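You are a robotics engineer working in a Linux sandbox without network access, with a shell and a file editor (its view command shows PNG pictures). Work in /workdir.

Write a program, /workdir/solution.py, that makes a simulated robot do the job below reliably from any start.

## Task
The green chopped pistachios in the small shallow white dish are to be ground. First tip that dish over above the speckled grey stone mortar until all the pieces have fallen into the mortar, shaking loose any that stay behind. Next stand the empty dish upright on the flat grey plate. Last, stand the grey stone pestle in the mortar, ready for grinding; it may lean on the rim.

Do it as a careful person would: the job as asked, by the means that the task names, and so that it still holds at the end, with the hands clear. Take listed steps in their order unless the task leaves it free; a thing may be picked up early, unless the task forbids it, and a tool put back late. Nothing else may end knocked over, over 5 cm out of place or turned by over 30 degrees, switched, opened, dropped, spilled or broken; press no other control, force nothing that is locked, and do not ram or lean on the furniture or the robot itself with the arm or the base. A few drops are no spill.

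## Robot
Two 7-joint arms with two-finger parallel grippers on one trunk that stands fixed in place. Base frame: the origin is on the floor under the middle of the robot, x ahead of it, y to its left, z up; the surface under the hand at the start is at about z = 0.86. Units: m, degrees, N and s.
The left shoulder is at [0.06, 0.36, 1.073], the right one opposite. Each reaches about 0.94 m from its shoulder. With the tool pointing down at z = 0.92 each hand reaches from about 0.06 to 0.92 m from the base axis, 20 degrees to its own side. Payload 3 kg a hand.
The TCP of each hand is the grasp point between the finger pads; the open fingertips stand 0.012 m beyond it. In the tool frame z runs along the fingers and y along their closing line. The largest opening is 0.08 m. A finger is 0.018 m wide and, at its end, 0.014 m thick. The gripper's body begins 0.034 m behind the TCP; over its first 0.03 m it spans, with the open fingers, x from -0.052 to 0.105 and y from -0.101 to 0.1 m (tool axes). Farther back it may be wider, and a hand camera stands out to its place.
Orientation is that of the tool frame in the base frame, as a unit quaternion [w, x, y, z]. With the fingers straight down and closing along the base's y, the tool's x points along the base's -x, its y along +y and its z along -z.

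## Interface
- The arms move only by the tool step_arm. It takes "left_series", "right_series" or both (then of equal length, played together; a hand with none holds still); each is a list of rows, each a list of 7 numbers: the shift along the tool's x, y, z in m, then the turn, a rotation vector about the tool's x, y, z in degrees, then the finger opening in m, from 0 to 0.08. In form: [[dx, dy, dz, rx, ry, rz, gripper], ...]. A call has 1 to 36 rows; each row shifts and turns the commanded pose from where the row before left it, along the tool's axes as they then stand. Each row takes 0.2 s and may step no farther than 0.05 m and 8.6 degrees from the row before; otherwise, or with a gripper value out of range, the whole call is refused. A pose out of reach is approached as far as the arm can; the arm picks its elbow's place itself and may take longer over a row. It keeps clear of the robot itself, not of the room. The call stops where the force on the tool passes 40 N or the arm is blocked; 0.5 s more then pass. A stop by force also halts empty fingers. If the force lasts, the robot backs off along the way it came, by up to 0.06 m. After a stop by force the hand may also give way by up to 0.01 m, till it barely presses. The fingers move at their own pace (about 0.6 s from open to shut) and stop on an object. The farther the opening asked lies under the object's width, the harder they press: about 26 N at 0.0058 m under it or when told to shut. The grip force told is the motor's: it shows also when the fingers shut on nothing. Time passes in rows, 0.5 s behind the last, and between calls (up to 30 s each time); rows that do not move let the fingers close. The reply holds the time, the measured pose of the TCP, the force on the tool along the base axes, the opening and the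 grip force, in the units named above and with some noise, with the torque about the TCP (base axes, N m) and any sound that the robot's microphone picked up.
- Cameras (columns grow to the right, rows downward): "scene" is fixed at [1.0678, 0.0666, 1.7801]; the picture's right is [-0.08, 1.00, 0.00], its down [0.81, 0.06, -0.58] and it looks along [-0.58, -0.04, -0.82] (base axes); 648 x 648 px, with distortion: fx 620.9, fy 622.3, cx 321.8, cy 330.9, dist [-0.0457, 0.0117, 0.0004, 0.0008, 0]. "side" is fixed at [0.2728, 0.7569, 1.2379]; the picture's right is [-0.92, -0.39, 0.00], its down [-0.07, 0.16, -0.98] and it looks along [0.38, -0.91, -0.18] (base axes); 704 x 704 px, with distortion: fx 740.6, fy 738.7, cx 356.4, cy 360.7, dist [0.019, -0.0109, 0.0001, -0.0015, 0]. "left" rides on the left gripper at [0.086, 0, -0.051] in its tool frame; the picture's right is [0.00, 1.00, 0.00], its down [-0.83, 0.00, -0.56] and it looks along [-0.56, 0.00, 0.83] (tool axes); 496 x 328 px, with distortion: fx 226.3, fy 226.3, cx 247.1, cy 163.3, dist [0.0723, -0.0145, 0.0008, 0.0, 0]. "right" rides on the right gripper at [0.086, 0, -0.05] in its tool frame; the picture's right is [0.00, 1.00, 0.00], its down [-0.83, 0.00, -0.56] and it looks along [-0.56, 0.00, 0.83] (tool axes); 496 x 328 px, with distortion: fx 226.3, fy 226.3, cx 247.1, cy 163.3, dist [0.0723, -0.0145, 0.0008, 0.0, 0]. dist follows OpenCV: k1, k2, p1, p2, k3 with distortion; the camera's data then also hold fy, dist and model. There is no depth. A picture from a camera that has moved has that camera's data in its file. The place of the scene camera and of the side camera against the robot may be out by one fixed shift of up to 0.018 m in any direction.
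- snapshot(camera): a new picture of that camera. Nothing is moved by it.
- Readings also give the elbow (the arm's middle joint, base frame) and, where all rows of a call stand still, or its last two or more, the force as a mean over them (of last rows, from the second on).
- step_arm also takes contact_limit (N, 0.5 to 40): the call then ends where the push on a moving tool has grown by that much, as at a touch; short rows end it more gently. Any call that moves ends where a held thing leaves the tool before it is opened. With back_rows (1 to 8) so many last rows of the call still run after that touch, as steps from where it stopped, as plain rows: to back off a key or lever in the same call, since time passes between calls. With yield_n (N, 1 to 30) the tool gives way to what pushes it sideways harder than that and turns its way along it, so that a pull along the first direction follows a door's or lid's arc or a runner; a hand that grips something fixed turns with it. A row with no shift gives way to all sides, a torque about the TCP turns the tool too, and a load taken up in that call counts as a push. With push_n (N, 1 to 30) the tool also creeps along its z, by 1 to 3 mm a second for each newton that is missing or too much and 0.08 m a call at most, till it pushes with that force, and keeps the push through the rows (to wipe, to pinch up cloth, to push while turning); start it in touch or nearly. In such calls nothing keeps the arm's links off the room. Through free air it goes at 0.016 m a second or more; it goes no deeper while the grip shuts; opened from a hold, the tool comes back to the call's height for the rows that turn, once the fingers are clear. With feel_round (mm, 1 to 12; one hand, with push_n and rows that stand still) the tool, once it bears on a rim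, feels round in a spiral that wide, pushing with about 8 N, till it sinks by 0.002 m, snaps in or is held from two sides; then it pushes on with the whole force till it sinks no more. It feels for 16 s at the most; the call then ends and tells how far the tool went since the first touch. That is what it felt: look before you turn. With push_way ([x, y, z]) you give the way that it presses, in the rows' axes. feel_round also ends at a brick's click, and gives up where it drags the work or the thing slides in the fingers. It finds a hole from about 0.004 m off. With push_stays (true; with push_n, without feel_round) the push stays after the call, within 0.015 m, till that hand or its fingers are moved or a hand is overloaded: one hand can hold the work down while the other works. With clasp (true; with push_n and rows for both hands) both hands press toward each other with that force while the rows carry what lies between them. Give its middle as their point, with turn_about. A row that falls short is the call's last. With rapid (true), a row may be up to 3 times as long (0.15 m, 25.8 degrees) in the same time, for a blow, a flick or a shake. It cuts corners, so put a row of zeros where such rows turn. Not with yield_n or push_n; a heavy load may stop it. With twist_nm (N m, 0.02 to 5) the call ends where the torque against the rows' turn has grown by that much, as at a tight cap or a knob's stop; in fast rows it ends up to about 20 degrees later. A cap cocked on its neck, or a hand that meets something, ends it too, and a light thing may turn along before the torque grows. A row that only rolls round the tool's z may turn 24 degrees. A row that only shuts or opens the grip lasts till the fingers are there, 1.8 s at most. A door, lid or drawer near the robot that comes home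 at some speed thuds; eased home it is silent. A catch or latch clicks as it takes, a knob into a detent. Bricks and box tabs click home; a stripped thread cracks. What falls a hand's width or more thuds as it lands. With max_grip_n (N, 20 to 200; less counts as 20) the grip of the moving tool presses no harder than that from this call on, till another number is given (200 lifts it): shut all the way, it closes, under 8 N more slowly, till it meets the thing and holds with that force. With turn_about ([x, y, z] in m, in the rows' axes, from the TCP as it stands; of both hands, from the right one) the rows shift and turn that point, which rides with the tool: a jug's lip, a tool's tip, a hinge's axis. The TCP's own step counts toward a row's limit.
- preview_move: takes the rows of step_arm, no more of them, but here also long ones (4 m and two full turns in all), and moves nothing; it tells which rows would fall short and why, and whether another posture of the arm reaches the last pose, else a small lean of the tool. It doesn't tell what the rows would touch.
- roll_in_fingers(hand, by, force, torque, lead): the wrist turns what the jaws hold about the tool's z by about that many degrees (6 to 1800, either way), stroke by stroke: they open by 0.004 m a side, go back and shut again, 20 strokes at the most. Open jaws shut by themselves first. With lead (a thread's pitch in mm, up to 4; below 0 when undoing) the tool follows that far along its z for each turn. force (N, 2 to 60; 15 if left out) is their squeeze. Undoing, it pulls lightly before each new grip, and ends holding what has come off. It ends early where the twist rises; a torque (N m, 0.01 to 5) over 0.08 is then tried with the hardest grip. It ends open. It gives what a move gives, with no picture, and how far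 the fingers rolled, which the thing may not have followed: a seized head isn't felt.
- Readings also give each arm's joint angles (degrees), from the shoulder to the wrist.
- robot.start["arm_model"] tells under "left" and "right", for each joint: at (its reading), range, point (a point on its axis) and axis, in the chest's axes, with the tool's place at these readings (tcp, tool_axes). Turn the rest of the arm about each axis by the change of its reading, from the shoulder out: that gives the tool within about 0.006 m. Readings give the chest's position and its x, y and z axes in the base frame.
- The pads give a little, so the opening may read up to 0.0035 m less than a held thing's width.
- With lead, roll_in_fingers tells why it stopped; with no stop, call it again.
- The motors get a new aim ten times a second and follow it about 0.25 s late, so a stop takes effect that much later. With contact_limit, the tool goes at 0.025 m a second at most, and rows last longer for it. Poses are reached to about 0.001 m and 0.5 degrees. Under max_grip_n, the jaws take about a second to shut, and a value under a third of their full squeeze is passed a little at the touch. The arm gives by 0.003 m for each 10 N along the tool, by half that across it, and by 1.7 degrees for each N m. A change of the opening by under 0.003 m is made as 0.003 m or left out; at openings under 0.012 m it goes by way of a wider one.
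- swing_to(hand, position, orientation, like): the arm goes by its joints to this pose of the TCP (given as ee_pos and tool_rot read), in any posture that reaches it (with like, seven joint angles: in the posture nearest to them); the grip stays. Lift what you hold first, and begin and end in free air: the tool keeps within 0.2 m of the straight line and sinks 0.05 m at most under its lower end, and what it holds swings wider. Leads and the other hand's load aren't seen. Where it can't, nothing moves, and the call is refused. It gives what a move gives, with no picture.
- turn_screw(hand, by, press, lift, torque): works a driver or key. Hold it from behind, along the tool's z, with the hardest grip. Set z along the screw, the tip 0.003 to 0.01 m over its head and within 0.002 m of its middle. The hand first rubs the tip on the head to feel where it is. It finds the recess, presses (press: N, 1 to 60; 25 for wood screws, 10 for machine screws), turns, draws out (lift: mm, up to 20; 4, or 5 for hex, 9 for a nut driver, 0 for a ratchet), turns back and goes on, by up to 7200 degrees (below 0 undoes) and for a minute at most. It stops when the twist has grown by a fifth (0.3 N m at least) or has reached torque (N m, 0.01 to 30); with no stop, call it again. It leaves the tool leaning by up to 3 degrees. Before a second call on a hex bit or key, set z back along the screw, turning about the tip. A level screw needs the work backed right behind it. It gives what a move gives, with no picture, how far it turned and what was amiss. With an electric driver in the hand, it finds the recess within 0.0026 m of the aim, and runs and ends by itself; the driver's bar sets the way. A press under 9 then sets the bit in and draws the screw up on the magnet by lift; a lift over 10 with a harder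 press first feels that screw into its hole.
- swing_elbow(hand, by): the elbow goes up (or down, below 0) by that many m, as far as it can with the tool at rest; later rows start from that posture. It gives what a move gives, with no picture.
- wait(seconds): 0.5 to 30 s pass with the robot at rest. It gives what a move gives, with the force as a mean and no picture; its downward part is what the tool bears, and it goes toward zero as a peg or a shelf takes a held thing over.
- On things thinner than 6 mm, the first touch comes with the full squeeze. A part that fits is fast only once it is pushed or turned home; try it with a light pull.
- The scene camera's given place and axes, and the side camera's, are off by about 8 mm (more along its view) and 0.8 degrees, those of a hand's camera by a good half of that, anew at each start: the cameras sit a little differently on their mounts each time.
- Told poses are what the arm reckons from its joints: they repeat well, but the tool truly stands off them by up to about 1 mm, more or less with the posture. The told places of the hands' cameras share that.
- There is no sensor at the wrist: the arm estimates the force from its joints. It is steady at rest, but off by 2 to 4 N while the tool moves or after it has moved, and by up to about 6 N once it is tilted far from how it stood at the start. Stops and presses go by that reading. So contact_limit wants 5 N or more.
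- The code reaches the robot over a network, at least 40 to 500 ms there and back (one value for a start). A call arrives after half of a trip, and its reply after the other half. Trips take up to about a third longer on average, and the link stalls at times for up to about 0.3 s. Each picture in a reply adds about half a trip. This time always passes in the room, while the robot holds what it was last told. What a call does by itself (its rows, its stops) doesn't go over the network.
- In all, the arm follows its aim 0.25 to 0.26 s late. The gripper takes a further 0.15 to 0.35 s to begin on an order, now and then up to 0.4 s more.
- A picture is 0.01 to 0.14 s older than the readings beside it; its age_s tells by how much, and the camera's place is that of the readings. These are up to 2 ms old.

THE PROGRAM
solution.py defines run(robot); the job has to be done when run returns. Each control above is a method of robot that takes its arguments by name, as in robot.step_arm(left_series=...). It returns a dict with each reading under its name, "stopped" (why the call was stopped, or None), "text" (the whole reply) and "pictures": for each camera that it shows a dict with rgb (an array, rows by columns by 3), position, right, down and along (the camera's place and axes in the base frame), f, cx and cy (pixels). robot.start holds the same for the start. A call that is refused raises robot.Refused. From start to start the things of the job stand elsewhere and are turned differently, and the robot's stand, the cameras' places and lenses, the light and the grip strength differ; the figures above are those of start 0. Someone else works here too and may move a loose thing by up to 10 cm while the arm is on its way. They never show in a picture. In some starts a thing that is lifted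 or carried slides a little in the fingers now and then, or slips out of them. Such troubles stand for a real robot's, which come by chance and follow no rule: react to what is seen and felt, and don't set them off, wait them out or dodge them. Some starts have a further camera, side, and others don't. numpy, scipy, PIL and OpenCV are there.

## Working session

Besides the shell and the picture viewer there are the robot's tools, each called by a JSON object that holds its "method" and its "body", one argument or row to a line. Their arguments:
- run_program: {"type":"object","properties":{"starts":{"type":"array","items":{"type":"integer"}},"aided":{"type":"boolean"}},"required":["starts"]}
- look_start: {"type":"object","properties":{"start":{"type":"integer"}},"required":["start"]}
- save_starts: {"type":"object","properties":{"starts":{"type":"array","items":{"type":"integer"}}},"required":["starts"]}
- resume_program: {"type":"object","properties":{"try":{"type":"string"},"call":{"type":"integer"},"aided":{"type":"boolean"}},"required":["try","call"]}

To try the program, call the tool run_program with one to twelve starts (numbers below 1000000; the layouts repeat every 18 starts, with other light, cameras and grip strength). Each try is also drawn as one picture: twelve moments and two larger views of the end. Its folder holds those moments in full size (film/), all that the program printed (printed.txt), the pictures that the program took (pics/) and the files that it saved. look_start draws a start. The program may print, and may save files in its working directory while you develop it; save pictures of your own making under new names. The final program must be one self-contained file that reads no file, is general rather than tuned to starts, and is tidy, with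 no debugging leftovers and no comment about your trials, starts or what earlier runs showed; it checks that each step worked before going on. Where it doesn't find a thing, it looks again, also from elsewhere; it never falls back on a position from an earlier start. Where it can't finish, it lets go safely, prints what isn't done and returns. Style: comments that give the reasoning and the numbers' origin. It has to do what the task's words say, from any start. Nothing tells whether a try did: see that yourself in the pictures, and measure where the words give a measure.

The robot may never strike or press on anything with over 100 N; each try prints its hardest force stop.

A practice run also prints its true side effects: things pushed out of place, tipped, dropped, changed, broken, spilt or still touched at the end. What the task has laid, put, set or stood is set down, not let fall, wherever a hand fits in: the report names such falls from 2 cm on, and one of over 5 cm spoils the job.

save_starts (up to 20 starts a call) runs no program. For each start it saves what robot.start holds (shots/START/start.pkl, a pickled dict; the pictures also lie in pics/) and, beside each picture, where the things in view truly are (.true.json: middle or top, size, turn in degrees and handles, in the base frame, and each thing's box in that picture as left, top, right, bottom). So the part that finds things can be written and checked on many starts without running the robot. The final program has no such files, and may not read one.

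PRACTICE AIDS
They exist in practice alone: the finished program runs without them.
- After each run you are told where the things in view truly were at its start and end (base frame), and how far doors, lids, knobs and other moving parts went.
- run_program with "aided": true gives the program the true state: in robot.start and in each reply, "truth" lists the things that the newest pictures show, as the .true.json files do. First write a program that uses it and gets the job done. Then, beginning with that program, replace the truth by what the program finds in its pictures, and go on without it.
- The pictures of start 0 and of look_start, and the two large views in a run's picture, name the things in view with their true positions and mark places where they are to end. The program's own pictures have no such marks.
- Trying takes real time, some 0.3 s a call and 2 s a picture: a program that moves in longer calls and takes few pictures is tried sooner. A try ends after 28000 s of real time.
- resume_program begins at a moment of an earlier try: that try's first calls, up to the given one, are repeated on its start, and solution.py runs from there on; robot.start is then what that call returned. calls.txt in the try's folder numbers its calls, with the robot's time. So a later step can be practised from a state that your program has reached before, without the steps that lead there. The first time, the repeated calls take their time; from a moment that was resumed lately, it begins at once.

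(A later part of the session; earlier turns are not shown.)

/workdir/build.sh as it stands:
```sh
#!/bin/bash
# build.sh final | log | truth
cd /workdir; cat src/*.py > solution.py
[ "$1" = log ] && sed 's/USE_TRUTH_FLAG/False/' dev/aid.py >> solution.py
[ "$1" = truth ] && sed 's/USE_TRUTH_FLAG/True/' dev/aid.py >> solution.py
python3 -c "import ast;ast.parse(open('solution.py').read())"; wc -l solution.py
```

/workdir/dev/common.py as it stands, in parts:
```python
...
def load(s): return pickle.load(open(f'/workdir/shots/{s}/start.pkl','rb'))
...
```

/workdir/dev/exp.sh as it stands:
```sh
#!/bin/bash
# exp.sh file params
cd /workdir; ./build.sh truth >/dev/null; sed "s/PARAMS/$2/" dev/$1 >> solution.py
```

{"method": "run_program", "body": {
  "starts": [0,6,3,1,7],
  "aided": true
}}

```text
start 0: the program ran to its end; ended at 87 s after 49 calls; force stops 0; side effects: pistachio dish was dropped, not set down; picture: runs/013_start0/film.png
truly, at the start (base frame, m): dish of chopped pistachios middle [0.782, 0.055, 0.875], turned 9.0 degrees; mortar middle [0.546, 0.083, 0.905], turned 17.0 degrees; side plate middle [0.545, -0.225, 0.87], turned 159.0 degrees; pestle middle [0.776, 0.217, 0.879], turned 166.0 degrees; mortar top [0.546, 0.083, 0.884], turned 17.0 degrees
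truly, at the end (base frame, m): dish of chopped pistachios middle [0.546, 0.084, 0.903], turned 16.0 degrees; mortar middle [0.546, 0.083, 0.905], turned 17.0 degrees; side plate middle [0.545, -0.225, 0.87], turned 159.0 degrees; pestle middle [0.776, 0.217, 0.879], turned 166.0 degrees; mortar top [0.546, 0.083, 0.884], turned 17.0 degrees; utensil drawer middle [0.663, 0.01, 0.742], slid to 0.0 (shut 0.0, open 0.34); pinch bowl middle [0.863, -0.061, 0.881], turned -90.0 degrees; ramekin of semolina middle [0.92, 0.16, 0.883], turned -90.0 degrees; mixing bowl middle [0.9, -0.25, 0.919], turned -90.0 degrees; fluted ramekin middle [0.937, -0.03, 0.879], turned -90.0 degrees
truly, parts that move: utensil drawer slides from 0 (shut) to 340 (open) mm: 0 at the start, 0 to 0 on the way, 0 at the end
  t=17.9 (+17.9) take z=0.914 w=0.003 d=[-1.6  0.2 -0.3] tilt 0 exp 0 
gf 25.9
  t=53.0 (+1.5) tip0 z=1.085 w=0.003 d=[-0.6 -0.3  1.4] tilt 128 exp 128 
  t=79.4 (+1.7) tip1 z=1.070 w=0.0027 d=[-0.3 -0.  -2.6] tilt 104 exp 105 
  t=81.1 (+1.7) tip1 z=1.078 w=0.0024 d=[ 0.4  0.1 -4.3] tilt 117 exp 118 
  t=85.2 (+2.5) shake1 z=1.085 w=0.0022 d=[ 1.6 -1.  -8. ] tilt 126 exp 128 
  t=87.1 (+1.9) back1 z=1.072 w=0.0 d=[124.3   0.5  54. ] tilt 4 exp 109 stopped in row 4 (left hand): the held thing left the tool; 
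LOST back1 the left arm stopped: stopped in row 4 (left hand): the held thing left the tool

start 6: the program ran to its end; ended at 114 s after 58 calls; force stops 0; side effects: pistachio dish is still touched; picture: runs/013_start6/film.png
truly, at the start (base frame, m): dish of chopped pistachios middle [0.819, 0.074, 0.875], turned -20.0 degrees; mortar middle [0.638, 0.018, 0.905], turned 175.0 degrees; side plate middle [0.605, -0.3, 0.87], turned -173.0 degrees; pestle middle [0.876, 0.247, 0.879], turned -159.0 degrees; mortar top [0.638, 0.018, 0.884], turned 175.0 degrees
truly, at the end (base frame, m): dish of chopped pistachios middle [0.636, 0.008, 0.995], turned 113.0 degrees; mortar middle [0.638, 0.018, 0.905], turned 175.0 degrees; side plate middle [0.605, -0.3, 0.87], turned -173.0 degrees; pestle middle [0.876, 0.247, 0.879], turned -159.0 degrees; mortar top [0.638, 0.018, 0.884], turned 175.0 degrees; utensil drawer middle [0.713, -0.04, 0.742], slid to 0.0 (shut 0.0, open 0.34); pinch bowl middle [0.913, -0.111, 0.881], turned -90.0 degrees; fluted ramekin middle [0.987, -0.08, 0.879], turned -90.0 degrees; ramekin of semolina middle [0.97, 0.11, 0.883], turned -90.0 degrees; mixing bowl middle [0.95, -0.3, 0.919], turned -90.0 degrees
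truly, parts that move: utensil drawer slides from 0 (shut) to 340 (open) mm: 0 at the start, 0 to 0 on the way, 0 at the end; kitchen scale tare button slides from 0 (shut) to 2 (open) mm: -0 at the start, -0 to -0 on the way, -0 at the end
  t=22.1 (+22.1) take z=0.914 w=0.0027 d=[-0.7  0.7 -0.3] tilt 1 exp 0 
gf 20.1
  t=48.6 (+1.2) carry z=1.016 w=0.0029 d=[-0.7 -1.1 -1.2] tilt 1 exp 0 
  t=88.7 (+1.9) tip1 z=1.048 w=0.0025 d=[ 0.8 -0.2 -5.6] tilt 58 exp 58 
held to the end 113.7 0.0025

start 3: the program ran to its end; ended at 78 s after 53 calls; force stops 0; side effects: pistachio dish was dropped, not set down; picture: runs/013_start3/film.png
truly, at the start (base frame, m): dish of chopped pistachios middle [0.85, 0.273, 0.875], turned -162.0 degrees; mortar middle [0.74, 0.001, 0.905], turned -70.0 degrees; side plate middle [0.55, -0.383, 0.87], turned -101.0 degrees; pestle middle [0.555, 0.139, 0.879], turned 59.0 degrees
truly, at the end (base frame, m): dish of chopped pistachios middle [0.74, 0.001, 0.902], turned 8.0 degrees; mortar middle [0.74, 0.001, 0.905], turned -70.0 degrees; side plate middle [0.55, -0.383, 0.87], turned -101.0 degrees; pestle middle [0.555, 0.139, 0.879], turned 59.0 degrees; pinch bowl middle [0.863, -0.161, 0.881], turned -90.0 degrees; ramekin of semolina middle [0.92, 0.06, 0.883], turned -90.0 degrees; mixing bowl middle [0.9, -0.35, 0.919], turned -90.0 degrees; fluted ramekin middle [0.937, -0.13, 0.879], turned -90.0 degrees; small bowl middle [1.03, -0.155, 0.888], turned -90.0 degrees; place mat middle [0.96, -0.366, 0.861], its own corners [[0.72, -0.2, 0.862], [0.72, -0.533, 0.862], [1.2, -0.533, 0.862], [1.2, -0.2, 0.862]], 100% lying open; ramekin of gram flour middle [1.04, 0.07, 0.883], turned -90.0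 degrees
truly, parts that move: kitchen scale tare button slides from 0 (shut) to 2 (open) mm: -0 at the start, -0 to -0 on the way, -0 at the end
  t=15.0 (+15.0) take z=0.914 w=0.0028 d=[-0.7  0.7 -0.1] tilt 0 exp 0 
  t=18.3 (+1.0) take z=1.019 w=0.0028 d=[ 0.7 -0.4 -5.1] tilt 0 exp 0 
gf 15.1
  t=25.6 (+7.3) carry z=1.024 w=0.0025 d=[ 0.6 -0.2 -7.3] tilt 2 exp 0 
  t=55.1 (+1.6) back0 z=1.071 w=0.0022 d=[ 3.2 -0.5 -7.4] tilt 105 exp 109 
  t=59.6 (+1.5) back0 z=1.046 w=0.0022 d=[ 2.6  0.3 -9.5] tilt 49 exp 50 
  t=61.0 (+1.4) back0 z=1.034 w=0.0022 d=[  0.8  -0.4 -12.7] tilt 33 exp 30 
  t=63.4 (+1.0) back0 z=1.015 w=0.0022 d=[ -0.1  -0.3 -14.6] tilt 7 exp 0 
  t=65.0 (+1.6) tip1 z=1.024 w=0.0022 d=[ -0.2  -1.  -16.4] tilt 22 exp 14 
  t=69.3 (+1.5) tip1 z=1.048 w=0.0022 d=[  0.8  -0.1 -13.6] tilt 62 exp 58 
  t=72.1 (+1.4) tip1 z=1.057 w=0.0022 d=[ 2.5  0.1 -9. ] tilt 89 exp 90 
  t=75.0 (+1.5) tip1 z=1.077 w=0.0022 d=[ 2.9 -0.6 -6.9] tilt 113 exp 118 
  t=78.4 (+2.1) shake1 z=1.095 w=0.0 d=[140.    0.   97.3] tilt 0 exp 128 stopped in row 7 (left hand): the held thing left the tool; 
LOST shake1 the left arm stopped: stopped in row 7 (left hand): the held thing left the tool

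start 1: the program ran to its end; ended at 44 s after 30 calls; force stops 0; side effects: pistachio dish was dropped, not set down; picture: runs/013_start1/film.png
truly, at the start (base frame, m): dish of chopped pistachios middle [0.902, 0.285, 0.875], turned 21.0 degrees; mortar middle [0.542, 0.06, 0.905], turned -108.0 degrees; side plate middle [0.542, -0.156, 0.87], turned -80.0 degrees; pestle middle [0.706, 0.179, 0.879], turned -96.0 degrees; mortar top [0.542, 0.06, 0.884], turned -108.0 degrees
truly, at the end (base frame, m): dish of chopped pistachios middle [0.542, 0.06, 0.901], turned 72.0 degrees; mortar middle [0.542, 0.06, 0.905], turned -108.0 degrees; side plate middle [0.542, -0.156, 0.87], turned -80.0 degrees; pestle middle [0.706, 0.179, 0.879], turned -96.0 degrees; utensil drawer middle [0.663, -0.04, 0.742], slid to 0.0 (shut 0.0, open 0.34); pinch bowl middle [0.863, -0.111, 0.881], turned -90.0 degrees; ramekin of semolina middle [0.92, 0.11, 0.883], turned -90.0 degrees
truly, parts that move: kitchen scale tare button slides from 0 (shut) to 2 (open) mm: -0 at the start, -0 to -0 on the way, -0 at the end; utensil drawer slides from 0 (shut) to 340 (open) mm: 0 at the start, 0 to 0 on the way, 0 at the end
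  t=18.0 (+18.0) take z=0.914 w=0.0027 d=[-0.4  0.5 -1.5] tilt 0 exp 0 
gf 22.6
  t=32.2 (+1.3) carry z=1.024 w=0.0023 d=[ 1.6  0.2 -8.3] tilt 1 exp 0 
  t=43.9 (+1.4) tip0 z=1.054 w=0.0 d=[  9.2  -0.6 -14.2] tilt 75 exp 74 
  t=44.5 (+0.6) tip0 z=1.054 w=0.0 d=[114.3   0.6   2.5] tilt 1 exp 75 stopped in row 1 (left hand): the held thing left the tool; 
LOST tip0 the left arm stopped: stopped in row 1 (left hand): the held thing left the tool

start 7: the program ran to its end; ended at 84 s after 58 calls; force stops 0; side effects: pistachio dish is still touched; picture: runs/013_start7/film.png
truly, at the start (base frame, m): dish of chopped pistachios middle [0.764, 0.158, 0.875], turned 7.0 degrees; mortar middle [0.6, 0.083, 0.905], turned 178.0 degrees; side plate middle [0.593, -0.269, 0.87], turned 72.0 degrees; pestle middle [0.859, 0.324, 0.879], turned 24.0 degrees; mortar top [0.6, 0.083, 0.884], turned 178.0 degrees
truly, at the end (base frame, m): dish of chopped pistachios middle [0.595, 0.074, 0.995], turned 124.0 degrees; mortar middle [0.6, 0.083, 0.905], turned 178.0 degrees; side plate middle [0.593, -0.269, 0.87], turned 72.0 degrees; pestle middle [0.859, 0.324, 0.879], turned 24.0 degrees; utensil drawer middle [0.663, -0.04, 0.742], slid to 0.0 (shut 0.0, open 0.34); pinch bowl middle [0.863, -0.111, 0.881], turned -90.0 degrees; ramekin of semolina middle [0.92, 0.11, 0.883], turned -90.0 degrees; fluted ramekin middle [0.937, -0.08, 0.879], turned -90.0 degrees; mixing bowl middle [0.9, -0.3, 0.919], turned -90.0 degrees
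truly, parts that move: utensil drawer slides from 0 (shut) to 340 (open) mm: 0 at the start, 0 to 0 on the way, 0 at the end; kitchen scale tare button slides from 0 (shut) to 2 (open) mm: -0 at the start, -0 to -0 on the way, -0 at the end
  t=17.9 (+17.9) take z=0.914 w=0.0025 d=[-1.  -0.2 -0.4] tilt 0 exp 0 
gf 20.9
  t=27.9 (+6.9) carry z=1.023 w=0.0028 d=[-1.1 -0.3 -0.3] tilt 0 exp 0 
  t=29.3 (+1.4) carry z=1.024 w=0.0025 d=[-0.6 -0.3 -3.3] tilt 0 exp 0 
  t=81.6 (+1.3) back1 z=1.034 w=0.0025 d=[ 0.   0.1 -6.3] tilt 30 exp 30 
held to the end 83.9 0.0025
```

```bash
cd /workdir; dev/exp.sh e5.py "0, .002, 16, 200"
```

```text
(no output)
```

{"method": "run_program", "body": {
  "starts": [0,6,3,1,7],
  "aided": true
}}

```text
start 0: the program ran to its end; ended at 95 s after 55 calls; force stops 0; side effects: pistachio dish is still touched; picture: runs/014_start0/film.png
truly, at the start (base frame, m): dish of chopped pistachios middle [0.782, 0.055, 0.875], turned 9.0 degrees; mortar middle [0.546, 0.083, 0.905], turned 17.0 degrees; side plate middle [0.545, -0.225, 0.87], turned 159.0 degrees; pestle middle [0.776, 0.217, 0.879], turned 166.0 degrees; mortar top [0.546, 0.083, 0.884], turned 17.0 degrees
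truly, at the end (base frame, m): dish of chopped pistachios middle [0.541, 0.075, 0.99], turned 47.0 degrees; mortar middle [0.546, 0.083, 0.905], turned 17.0 degrees; side plate middle [0.545, -0.225, 0.87], turned 159.0 degrees; pestle middle [0.776, 0.217, 0.879], turned 166.0 degrees; mortar top [0.546, 0.083, 0.884], turned 17.0 degrees; utensil drawer middle [0.663, 0.01, 0.742], slid to 0.0 (shut 0.0, open 0.34); pinch bowl middle [0.863, -0.061, 0.881], turned -90.0 degrees; ramekin of semolina middle [0.92, 0.16, 0.883], turned -90.0 degrees; fluted ramekin middle [0.937, -0.03, 0.879], turned -90.0 degrees; mixing bowl middle [0.9, -0.25, 0.919], turned -90.0 degrees
truly, parts that move: utensil drawer slides from 0 (shut) to 340 (open) mm: 0 at the start, 0 to 0 on the way, 0 at the end
  t=16.3 (+16.3) take z=0.913 w=0.0046 d=[-0.9 -0.   0. ] tilt 1 exp 0 
gf 26.2
  t=30.9 (+1.7) carry z=1.022 w=0.0038 d=[-0.2  0.  -1.4] tilt 2 exp 0 
  t=48.4 (+1.8) tip0 z=1.070 w=0.003 d=[-0.2 -0.2 -0.9] tilt 105 exp 105 
  t=90.4 (+1.7) back1 z=1.046 w=0.0024 d=[ 1.3 -0.2 -6.8] tilt 50 exp 50 
  t=92.2 (+1.8) back1 z=1.034 w=0.0019 d=[  2.4  -0.  -11.2] tilt 32 exp 30 
held to the end 95.3 0.0019

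start 6: the program ran to its end; ended at 109 s after 58 calls; force stops 0; side effects: pistachio dish is still touched; picture: runs/014_start6/film.png
truly, at the start (base frame, m): dish of chopped pistachios middle [0.819, 0.074, 0.875], turned -20.0 degrees; mortar middle [0.638, 0.018, 0.905], turned 175.0 degrees; side plate middle [0.605, -0.3, 0.87], turned -173.0 degrees; pestle middle [0.876, 0.247, 0.879], turned -159.0 degrees; mortar top [0.638, 0.018, 0.884], turned 175.0 degrees
truly, at the end (base frame, m): dish of chopped pistachios middle [0.635, 0.007, 1.001], turned 96.0 degrees; mortar middle [0.638, 0.018, 0.905], turned 175.0 degrees; side plate middle [0.605, -0.3, 0.87], turned -173.0 degrees; pestle middle [0.876, 0.247, 0.879], turned -159.0 degrees; mortar top [0.638, 0.018, 0.884], turned 175.0 degrees; utensil drawer middle [0.713, -0.04, 0.742], slid to 0.0 (shut 0.0, open 0.34); pinch bowl middle [0.913, -0.111, 0.881], turned -90.0 degrees; fluted ramekin middle [0.987, -0.08, 0.879], turned -90.0 degrees; ramekin of semolina middle [0.97, 0.11, 0.883], turned -90.0 degrees; mixing bowl middle [0.95, -0.3, 0.919], turned -90.0 degrees
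truly, parts that move: utensil drawer slides from 0 (shut) to 340 (open) mm: 0 at the start, 0 to 0 on the way, 0 at the end; kitchen scale tare button slides from 0 (shut) to 2 (open) mm: -0 at the start, -0 to -0 on the way, -0 at the end
  t=17.7 (+17.7) take z=0.913 w=0.0044 d=[-0.3  0.1 -0.3] tilt 0 exp 0 
  t=22.2 (+1.4) take z=1.019 w=0.004 d=[ 0.   0.6 -1.4] tilt 1 exp 0 
gf 39.0
held to the end 108.2 0.004

start 3: the program ran to its end; ended at 85 s after 60 calls; force stops 0; side effects: pistachio dish is still touched; picture: runs/014_start3/film.png
truly, at the start (base frame, m): dish of chopped pistachios middle [0.85, 0.273, 0.875], turned -162.0 degrees; mortar middle [0.74, 0.001, 0.905], turned -70.0 degrees; side plate middle [0.55, -0.383, 0.87], turned -101.0 degrees; pestle middle [0.555, 0.139, 0.879], turned 59.0 degrees
truly, at the end (base frame, m): dish of chopped pistachios middle [0.746, 0.012, 1.002], turned 35.0 degrees; mortar middle [0.74, 0.001, 0.905], turned -70.0 degrees; side plate middle [0.55, -0.383, 0.87], turned -101.0 degrees; pestle middle [0.555, 0.139, 0.879], turned 59.0 degrees; ramekin of semolina middle [0.92, 0.06, 0.883], turned -90.0 degrees; pinch bowl middle [0.863, -0.161, 0.881], turned -90.0 degrees; fluted ramekin middle [0.937, -0.13, 0.879], turned -90.0 degrees; ramekin of gram flour middle [1.04, 0.07, 0.883], turned -90.0 degrees; mixing bowl middle [0.9, -0.35, 0.919], turned -90.0 degrees; small bowl middle [1.03, -0.155, 0.888], turned -90.0 degrees; kitchen scale tare button middle [1.084, 0.195, 0.879], slid to -0.0 (shut 0.0, open 0.002); place mat middle [0.96, -0.366, 0.861], its own corners [[0.72, -0.2, 0.862], [0.72, -0.533, 0.862], [1.2, -0.533, 0.862], [1.2, -0.2, 0.862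]], 100% lying open
truly, parts that move: kitchen scale tare button slides from 0 (shut) to 2 (open) mm: -0 at the start, -0 to -0 on the way, -0 at the end
  t=11.9 (+11.9) take z=0.914 w=0.0043 d=[-0.7  0.  -1.1] tilt 0 exp 0 
gf 27.2
held to the end 84.9 0.0043

start 1: the program ran to its end; ended at 79 s after 58 calls; force stops 0; side effects: pistachio dish is still touched; picture: runs/014_start1/film.png
truly, at the start (base frame, m): dish of chopped pistachios middle [0.902, 0.285, 0.875], turned 21.0 degrees; mortar middle [0.542, 0.06, 0.905], turned -108.0 degrees; side plate middle [0.542, -0.156, 0.87], turned -80.0 degrees; pestle middle [0.706, 0.179, 0.879], turned -96.0 degrees; mortar top [0.542, 0.06, 0.884], turned -108.0 degrees
truly, at the end (base frame, m): dish of chopped pistachios middle [0.536, 0.053, 0.989], turned 57.0 degrees; mortar middle [0.542, 0.06, 0.905], turned -108.0 degrees; side plate middle [0.542, -0.156, 0.87], turned -80.0 degrees; pestle middle [0.706, 0.179, 0.879], turned -96.0 degrees; utensil drawer middle [0.663, -0.04, 0.742], slid to 0.0 (shut 0.0, open 0.34); pinch bowl middle [0.863, -0.111, 0.881], turned -90.0 degrees; ramekin of semolina middle [0.92, 0.11, 0.883], turned -90.0 degrees
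truly, parts that move: kitchen scale tare button slides from 0 (shut) to 2 (open) mm: -0 at the start, -0 to -0 on the way, -0 at the end; utensil drawer slides from 0 (shut) to 340 (open) mm: 0 at the start, 0 to 0 on the way, 0 at the end
  t=13.1 (+13.1) take z=0.913 w=0.0038 d=[ 1.1  0.2 -5.3] tilt 2 exp 0 
  t=15.2 (+1.4) take z=0.986 w=0.0038 d=[ 0.7  0.3 -7. ] tilt 1 exp 0 
gf 44.0
  t=58.4 (+1.3) tip1 z=1.032 w=0.0032 d=[ 1.9  0.1 -7.8] tilt 29 exp 28 
  t=62.5 (+1.4) tip1 z=1.054 w=0.0021 d=[ 0.9 -0.1 -7.2] tilt 74 exp 74 
  t=66.6 (+1.4) tip1 z=1.078 w=0.0017 d=[  1.4  -0.5 -10.1] tilt 117 exp 118 
  t=79.1 (+1.0) back1 z=1.015 w=0.0017 d=[  1.5  -0.6 -12.2] tilt 3 exp 0 
held to the end 79.1 0.0017

start 7: the program ran to its end; ended at 80 s after 58 calls; force stops 0; side effects: pistachio dish is still touched; picture: runs/014_start7/film.png
truly, at the start (base frame, m): dish of chopped pistachios middle [0.764, 0.158, 0.875], turned 7.0 degrees; mortar middle [0.6, 0.083, 0.905], turned 178.0 degrees; side plate middle [0.593, -0.269, 0.87], turned 72.0 degrees; pestle middle [0.859, 0.324, 0.879], turned 24.0 degrees; mortar top [0.6, 0.083, 0.884], turned 178.0 degrees
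truly, at the end (base frame, m): dish of chopped pistachios middle [0.594, 0.073, 1.0], turned 129.0 degrees; mortar middle [0.6, 0.083, 0.905], turned 178.0 degrees; side plate middle [0.593, -0.269, 0.87], turned 72.0 degrees; pestle middle [0.859, 0.324, 0.879], turned 24.0 degrees; utensil drawer middle [0.663, -0.04, 0.742], slid to 0.0 (shut 0.0, open 0.34); pinch bowl middle [0.863, -0.111, 0.881], turned -90.0 degrees; ramekin of semolina middle [0.92, 0.11, 0.883], turned -90.0 degrees; fluted ramekin middle [0.937, -0.08, 0.879], turned -90.0 degrees; mixing bowl middle [0.9, -0.3, 0.919], turned -90.0 degrees
truly, parts that move: kitchen scale tare button slides from 0 (shut) to 2 (open) mm: -0 at the start, -0 to -0 on the way, -0 at the end; utensil drawer slides from 0 (shut) to 340 (open) mm: 0 at the start, 0 to 0 on the way, 0 at the end
  t=14.6 (+14.6) take z=0.914 w=0.0043 d=[-0.1 -0.1 -1. ] tilt 0 exp 0 
gf 40.7
  t=65.0 (+1.4) tip1 z=1.058 w=0.004 d=[-0.3  0.1 -1.5] tilt 90 exp 90 
  t=71.0 (+2.1) shake1 z=1.087 w=0.0034 d=[-0.8  0.5 -1.5] tilt 127 exp 128 
held to the end 80.1 0.0034
```

```bash
cd /workdir; cat dev/lm.py; python3 - <<'EOF'
import pickle
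L=pickle.load(open('runs/007_start3/log.pkl','rb'))
for i,l in enumerate(L): print(i,l['side'],l['t'],l['tag'])
print(L[-1]['truth']['pestle'])
EOF
```

```text
# lm.py run [indices] : montage of logged pictures
import sys,pickle,cv2,numpy as np
L=pickle.load(open(f'runs/{sys.argv[1]}/log.pkl','rb')); idx=list(map(int,sys.argv[2:])) or range(len(L)); ims=[]
for i in idx:
    e=L[i]; im=e['picture']['rgb'].copy(); cs,_=cv2.findContours(1-e['clear'],cv2.RETR_LIST,cv2.CHAIN_APPROX_NONE); cv2.drawContours(im,cs,-1,(255,0,255),1)
    cv2.putText(im,f"{i} {e['side']} t{e['t']} {e['tag'][:40]}",(3,14),0,.45,(255,255,0),1); ims.append(im)
C=4 if len(ims)>9 else 3 if len(ims)>4 else 2
while len(ims)%C: ims.append(ims[0]*0)
cv2.imwrite('pics/a.png',np.vstack([np.hstack(ims[i:i+C]) for i in range(0,len(ims),C)])[:,:,::-1])
0 left 0 survey
1 right 0 survey
2 left 8.0 take<pour
3 left 9.8 take<pour
4 left 17.3 check_grip<check_both<pour
5 right 17.3 check_both<pour
6 left 25.2 check_grip<check_both<pour
7 right 25.2 check_both<pour
8 left 30.0 check_grip<check_both<pour
9 right 30.0 check_both<pour
10 left 39.6 pour
11 left 42.2 pour
12 left 48.4 check_grip<check_both<pour
13 right 48.4 check_both<pour
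14 left 58.0 check_grip<check_both<set_down<stand_dish
15 right 58.0 check_both<set_down<stand_dish
16 left 59.9 check_grip<check_both<set_down<stand_dish
17 right 59.9 check_both<set_down<stand_dish
18 left 66.3 stand_dish
19 right 77.5 take<stand_pestle
20 right 79.3 take<stand_pestle
21 left 95.1 locate<recover
22 right 104.9 take<stand_pestle
23 right 106.7 take<stand_pestle
24 right 117.9 check_grip<check_both<stand_pestle
25 left 117.9 check_both<stand_pestle
26 right 123.7 check_grip<check_both<stand_pestle
27 left 123.7 check_both<stand_pestle
28 right 135.9 stand_pestle
29 left 135.9 stand_pestle
{'name': 'pestle', 'centre': [0.728, -0.016, 0.944], 'size': [0.151, 0.039, 0.039], 'yaw': 62.0, 'tilt': 45, 'foot_top_z': [0.876, 1.012], 'handles': [[0.717, -0.037, 0.962]]}
```

```bash
cd /workdir && python3 dev/lm.py 007_start3 3 6 7 9 14 17 18 23 24 26 27 28 29; python3 -c "
import cv2; im=cv2.imread('/workdir/pics/a.png'); cv2.imwrite('/workdir/pics/a.png',cv2.resize(im,None,fx=.8,fy=.8,interpolation=cv2.INTER_AREA))"
```

```text
(no output)
```

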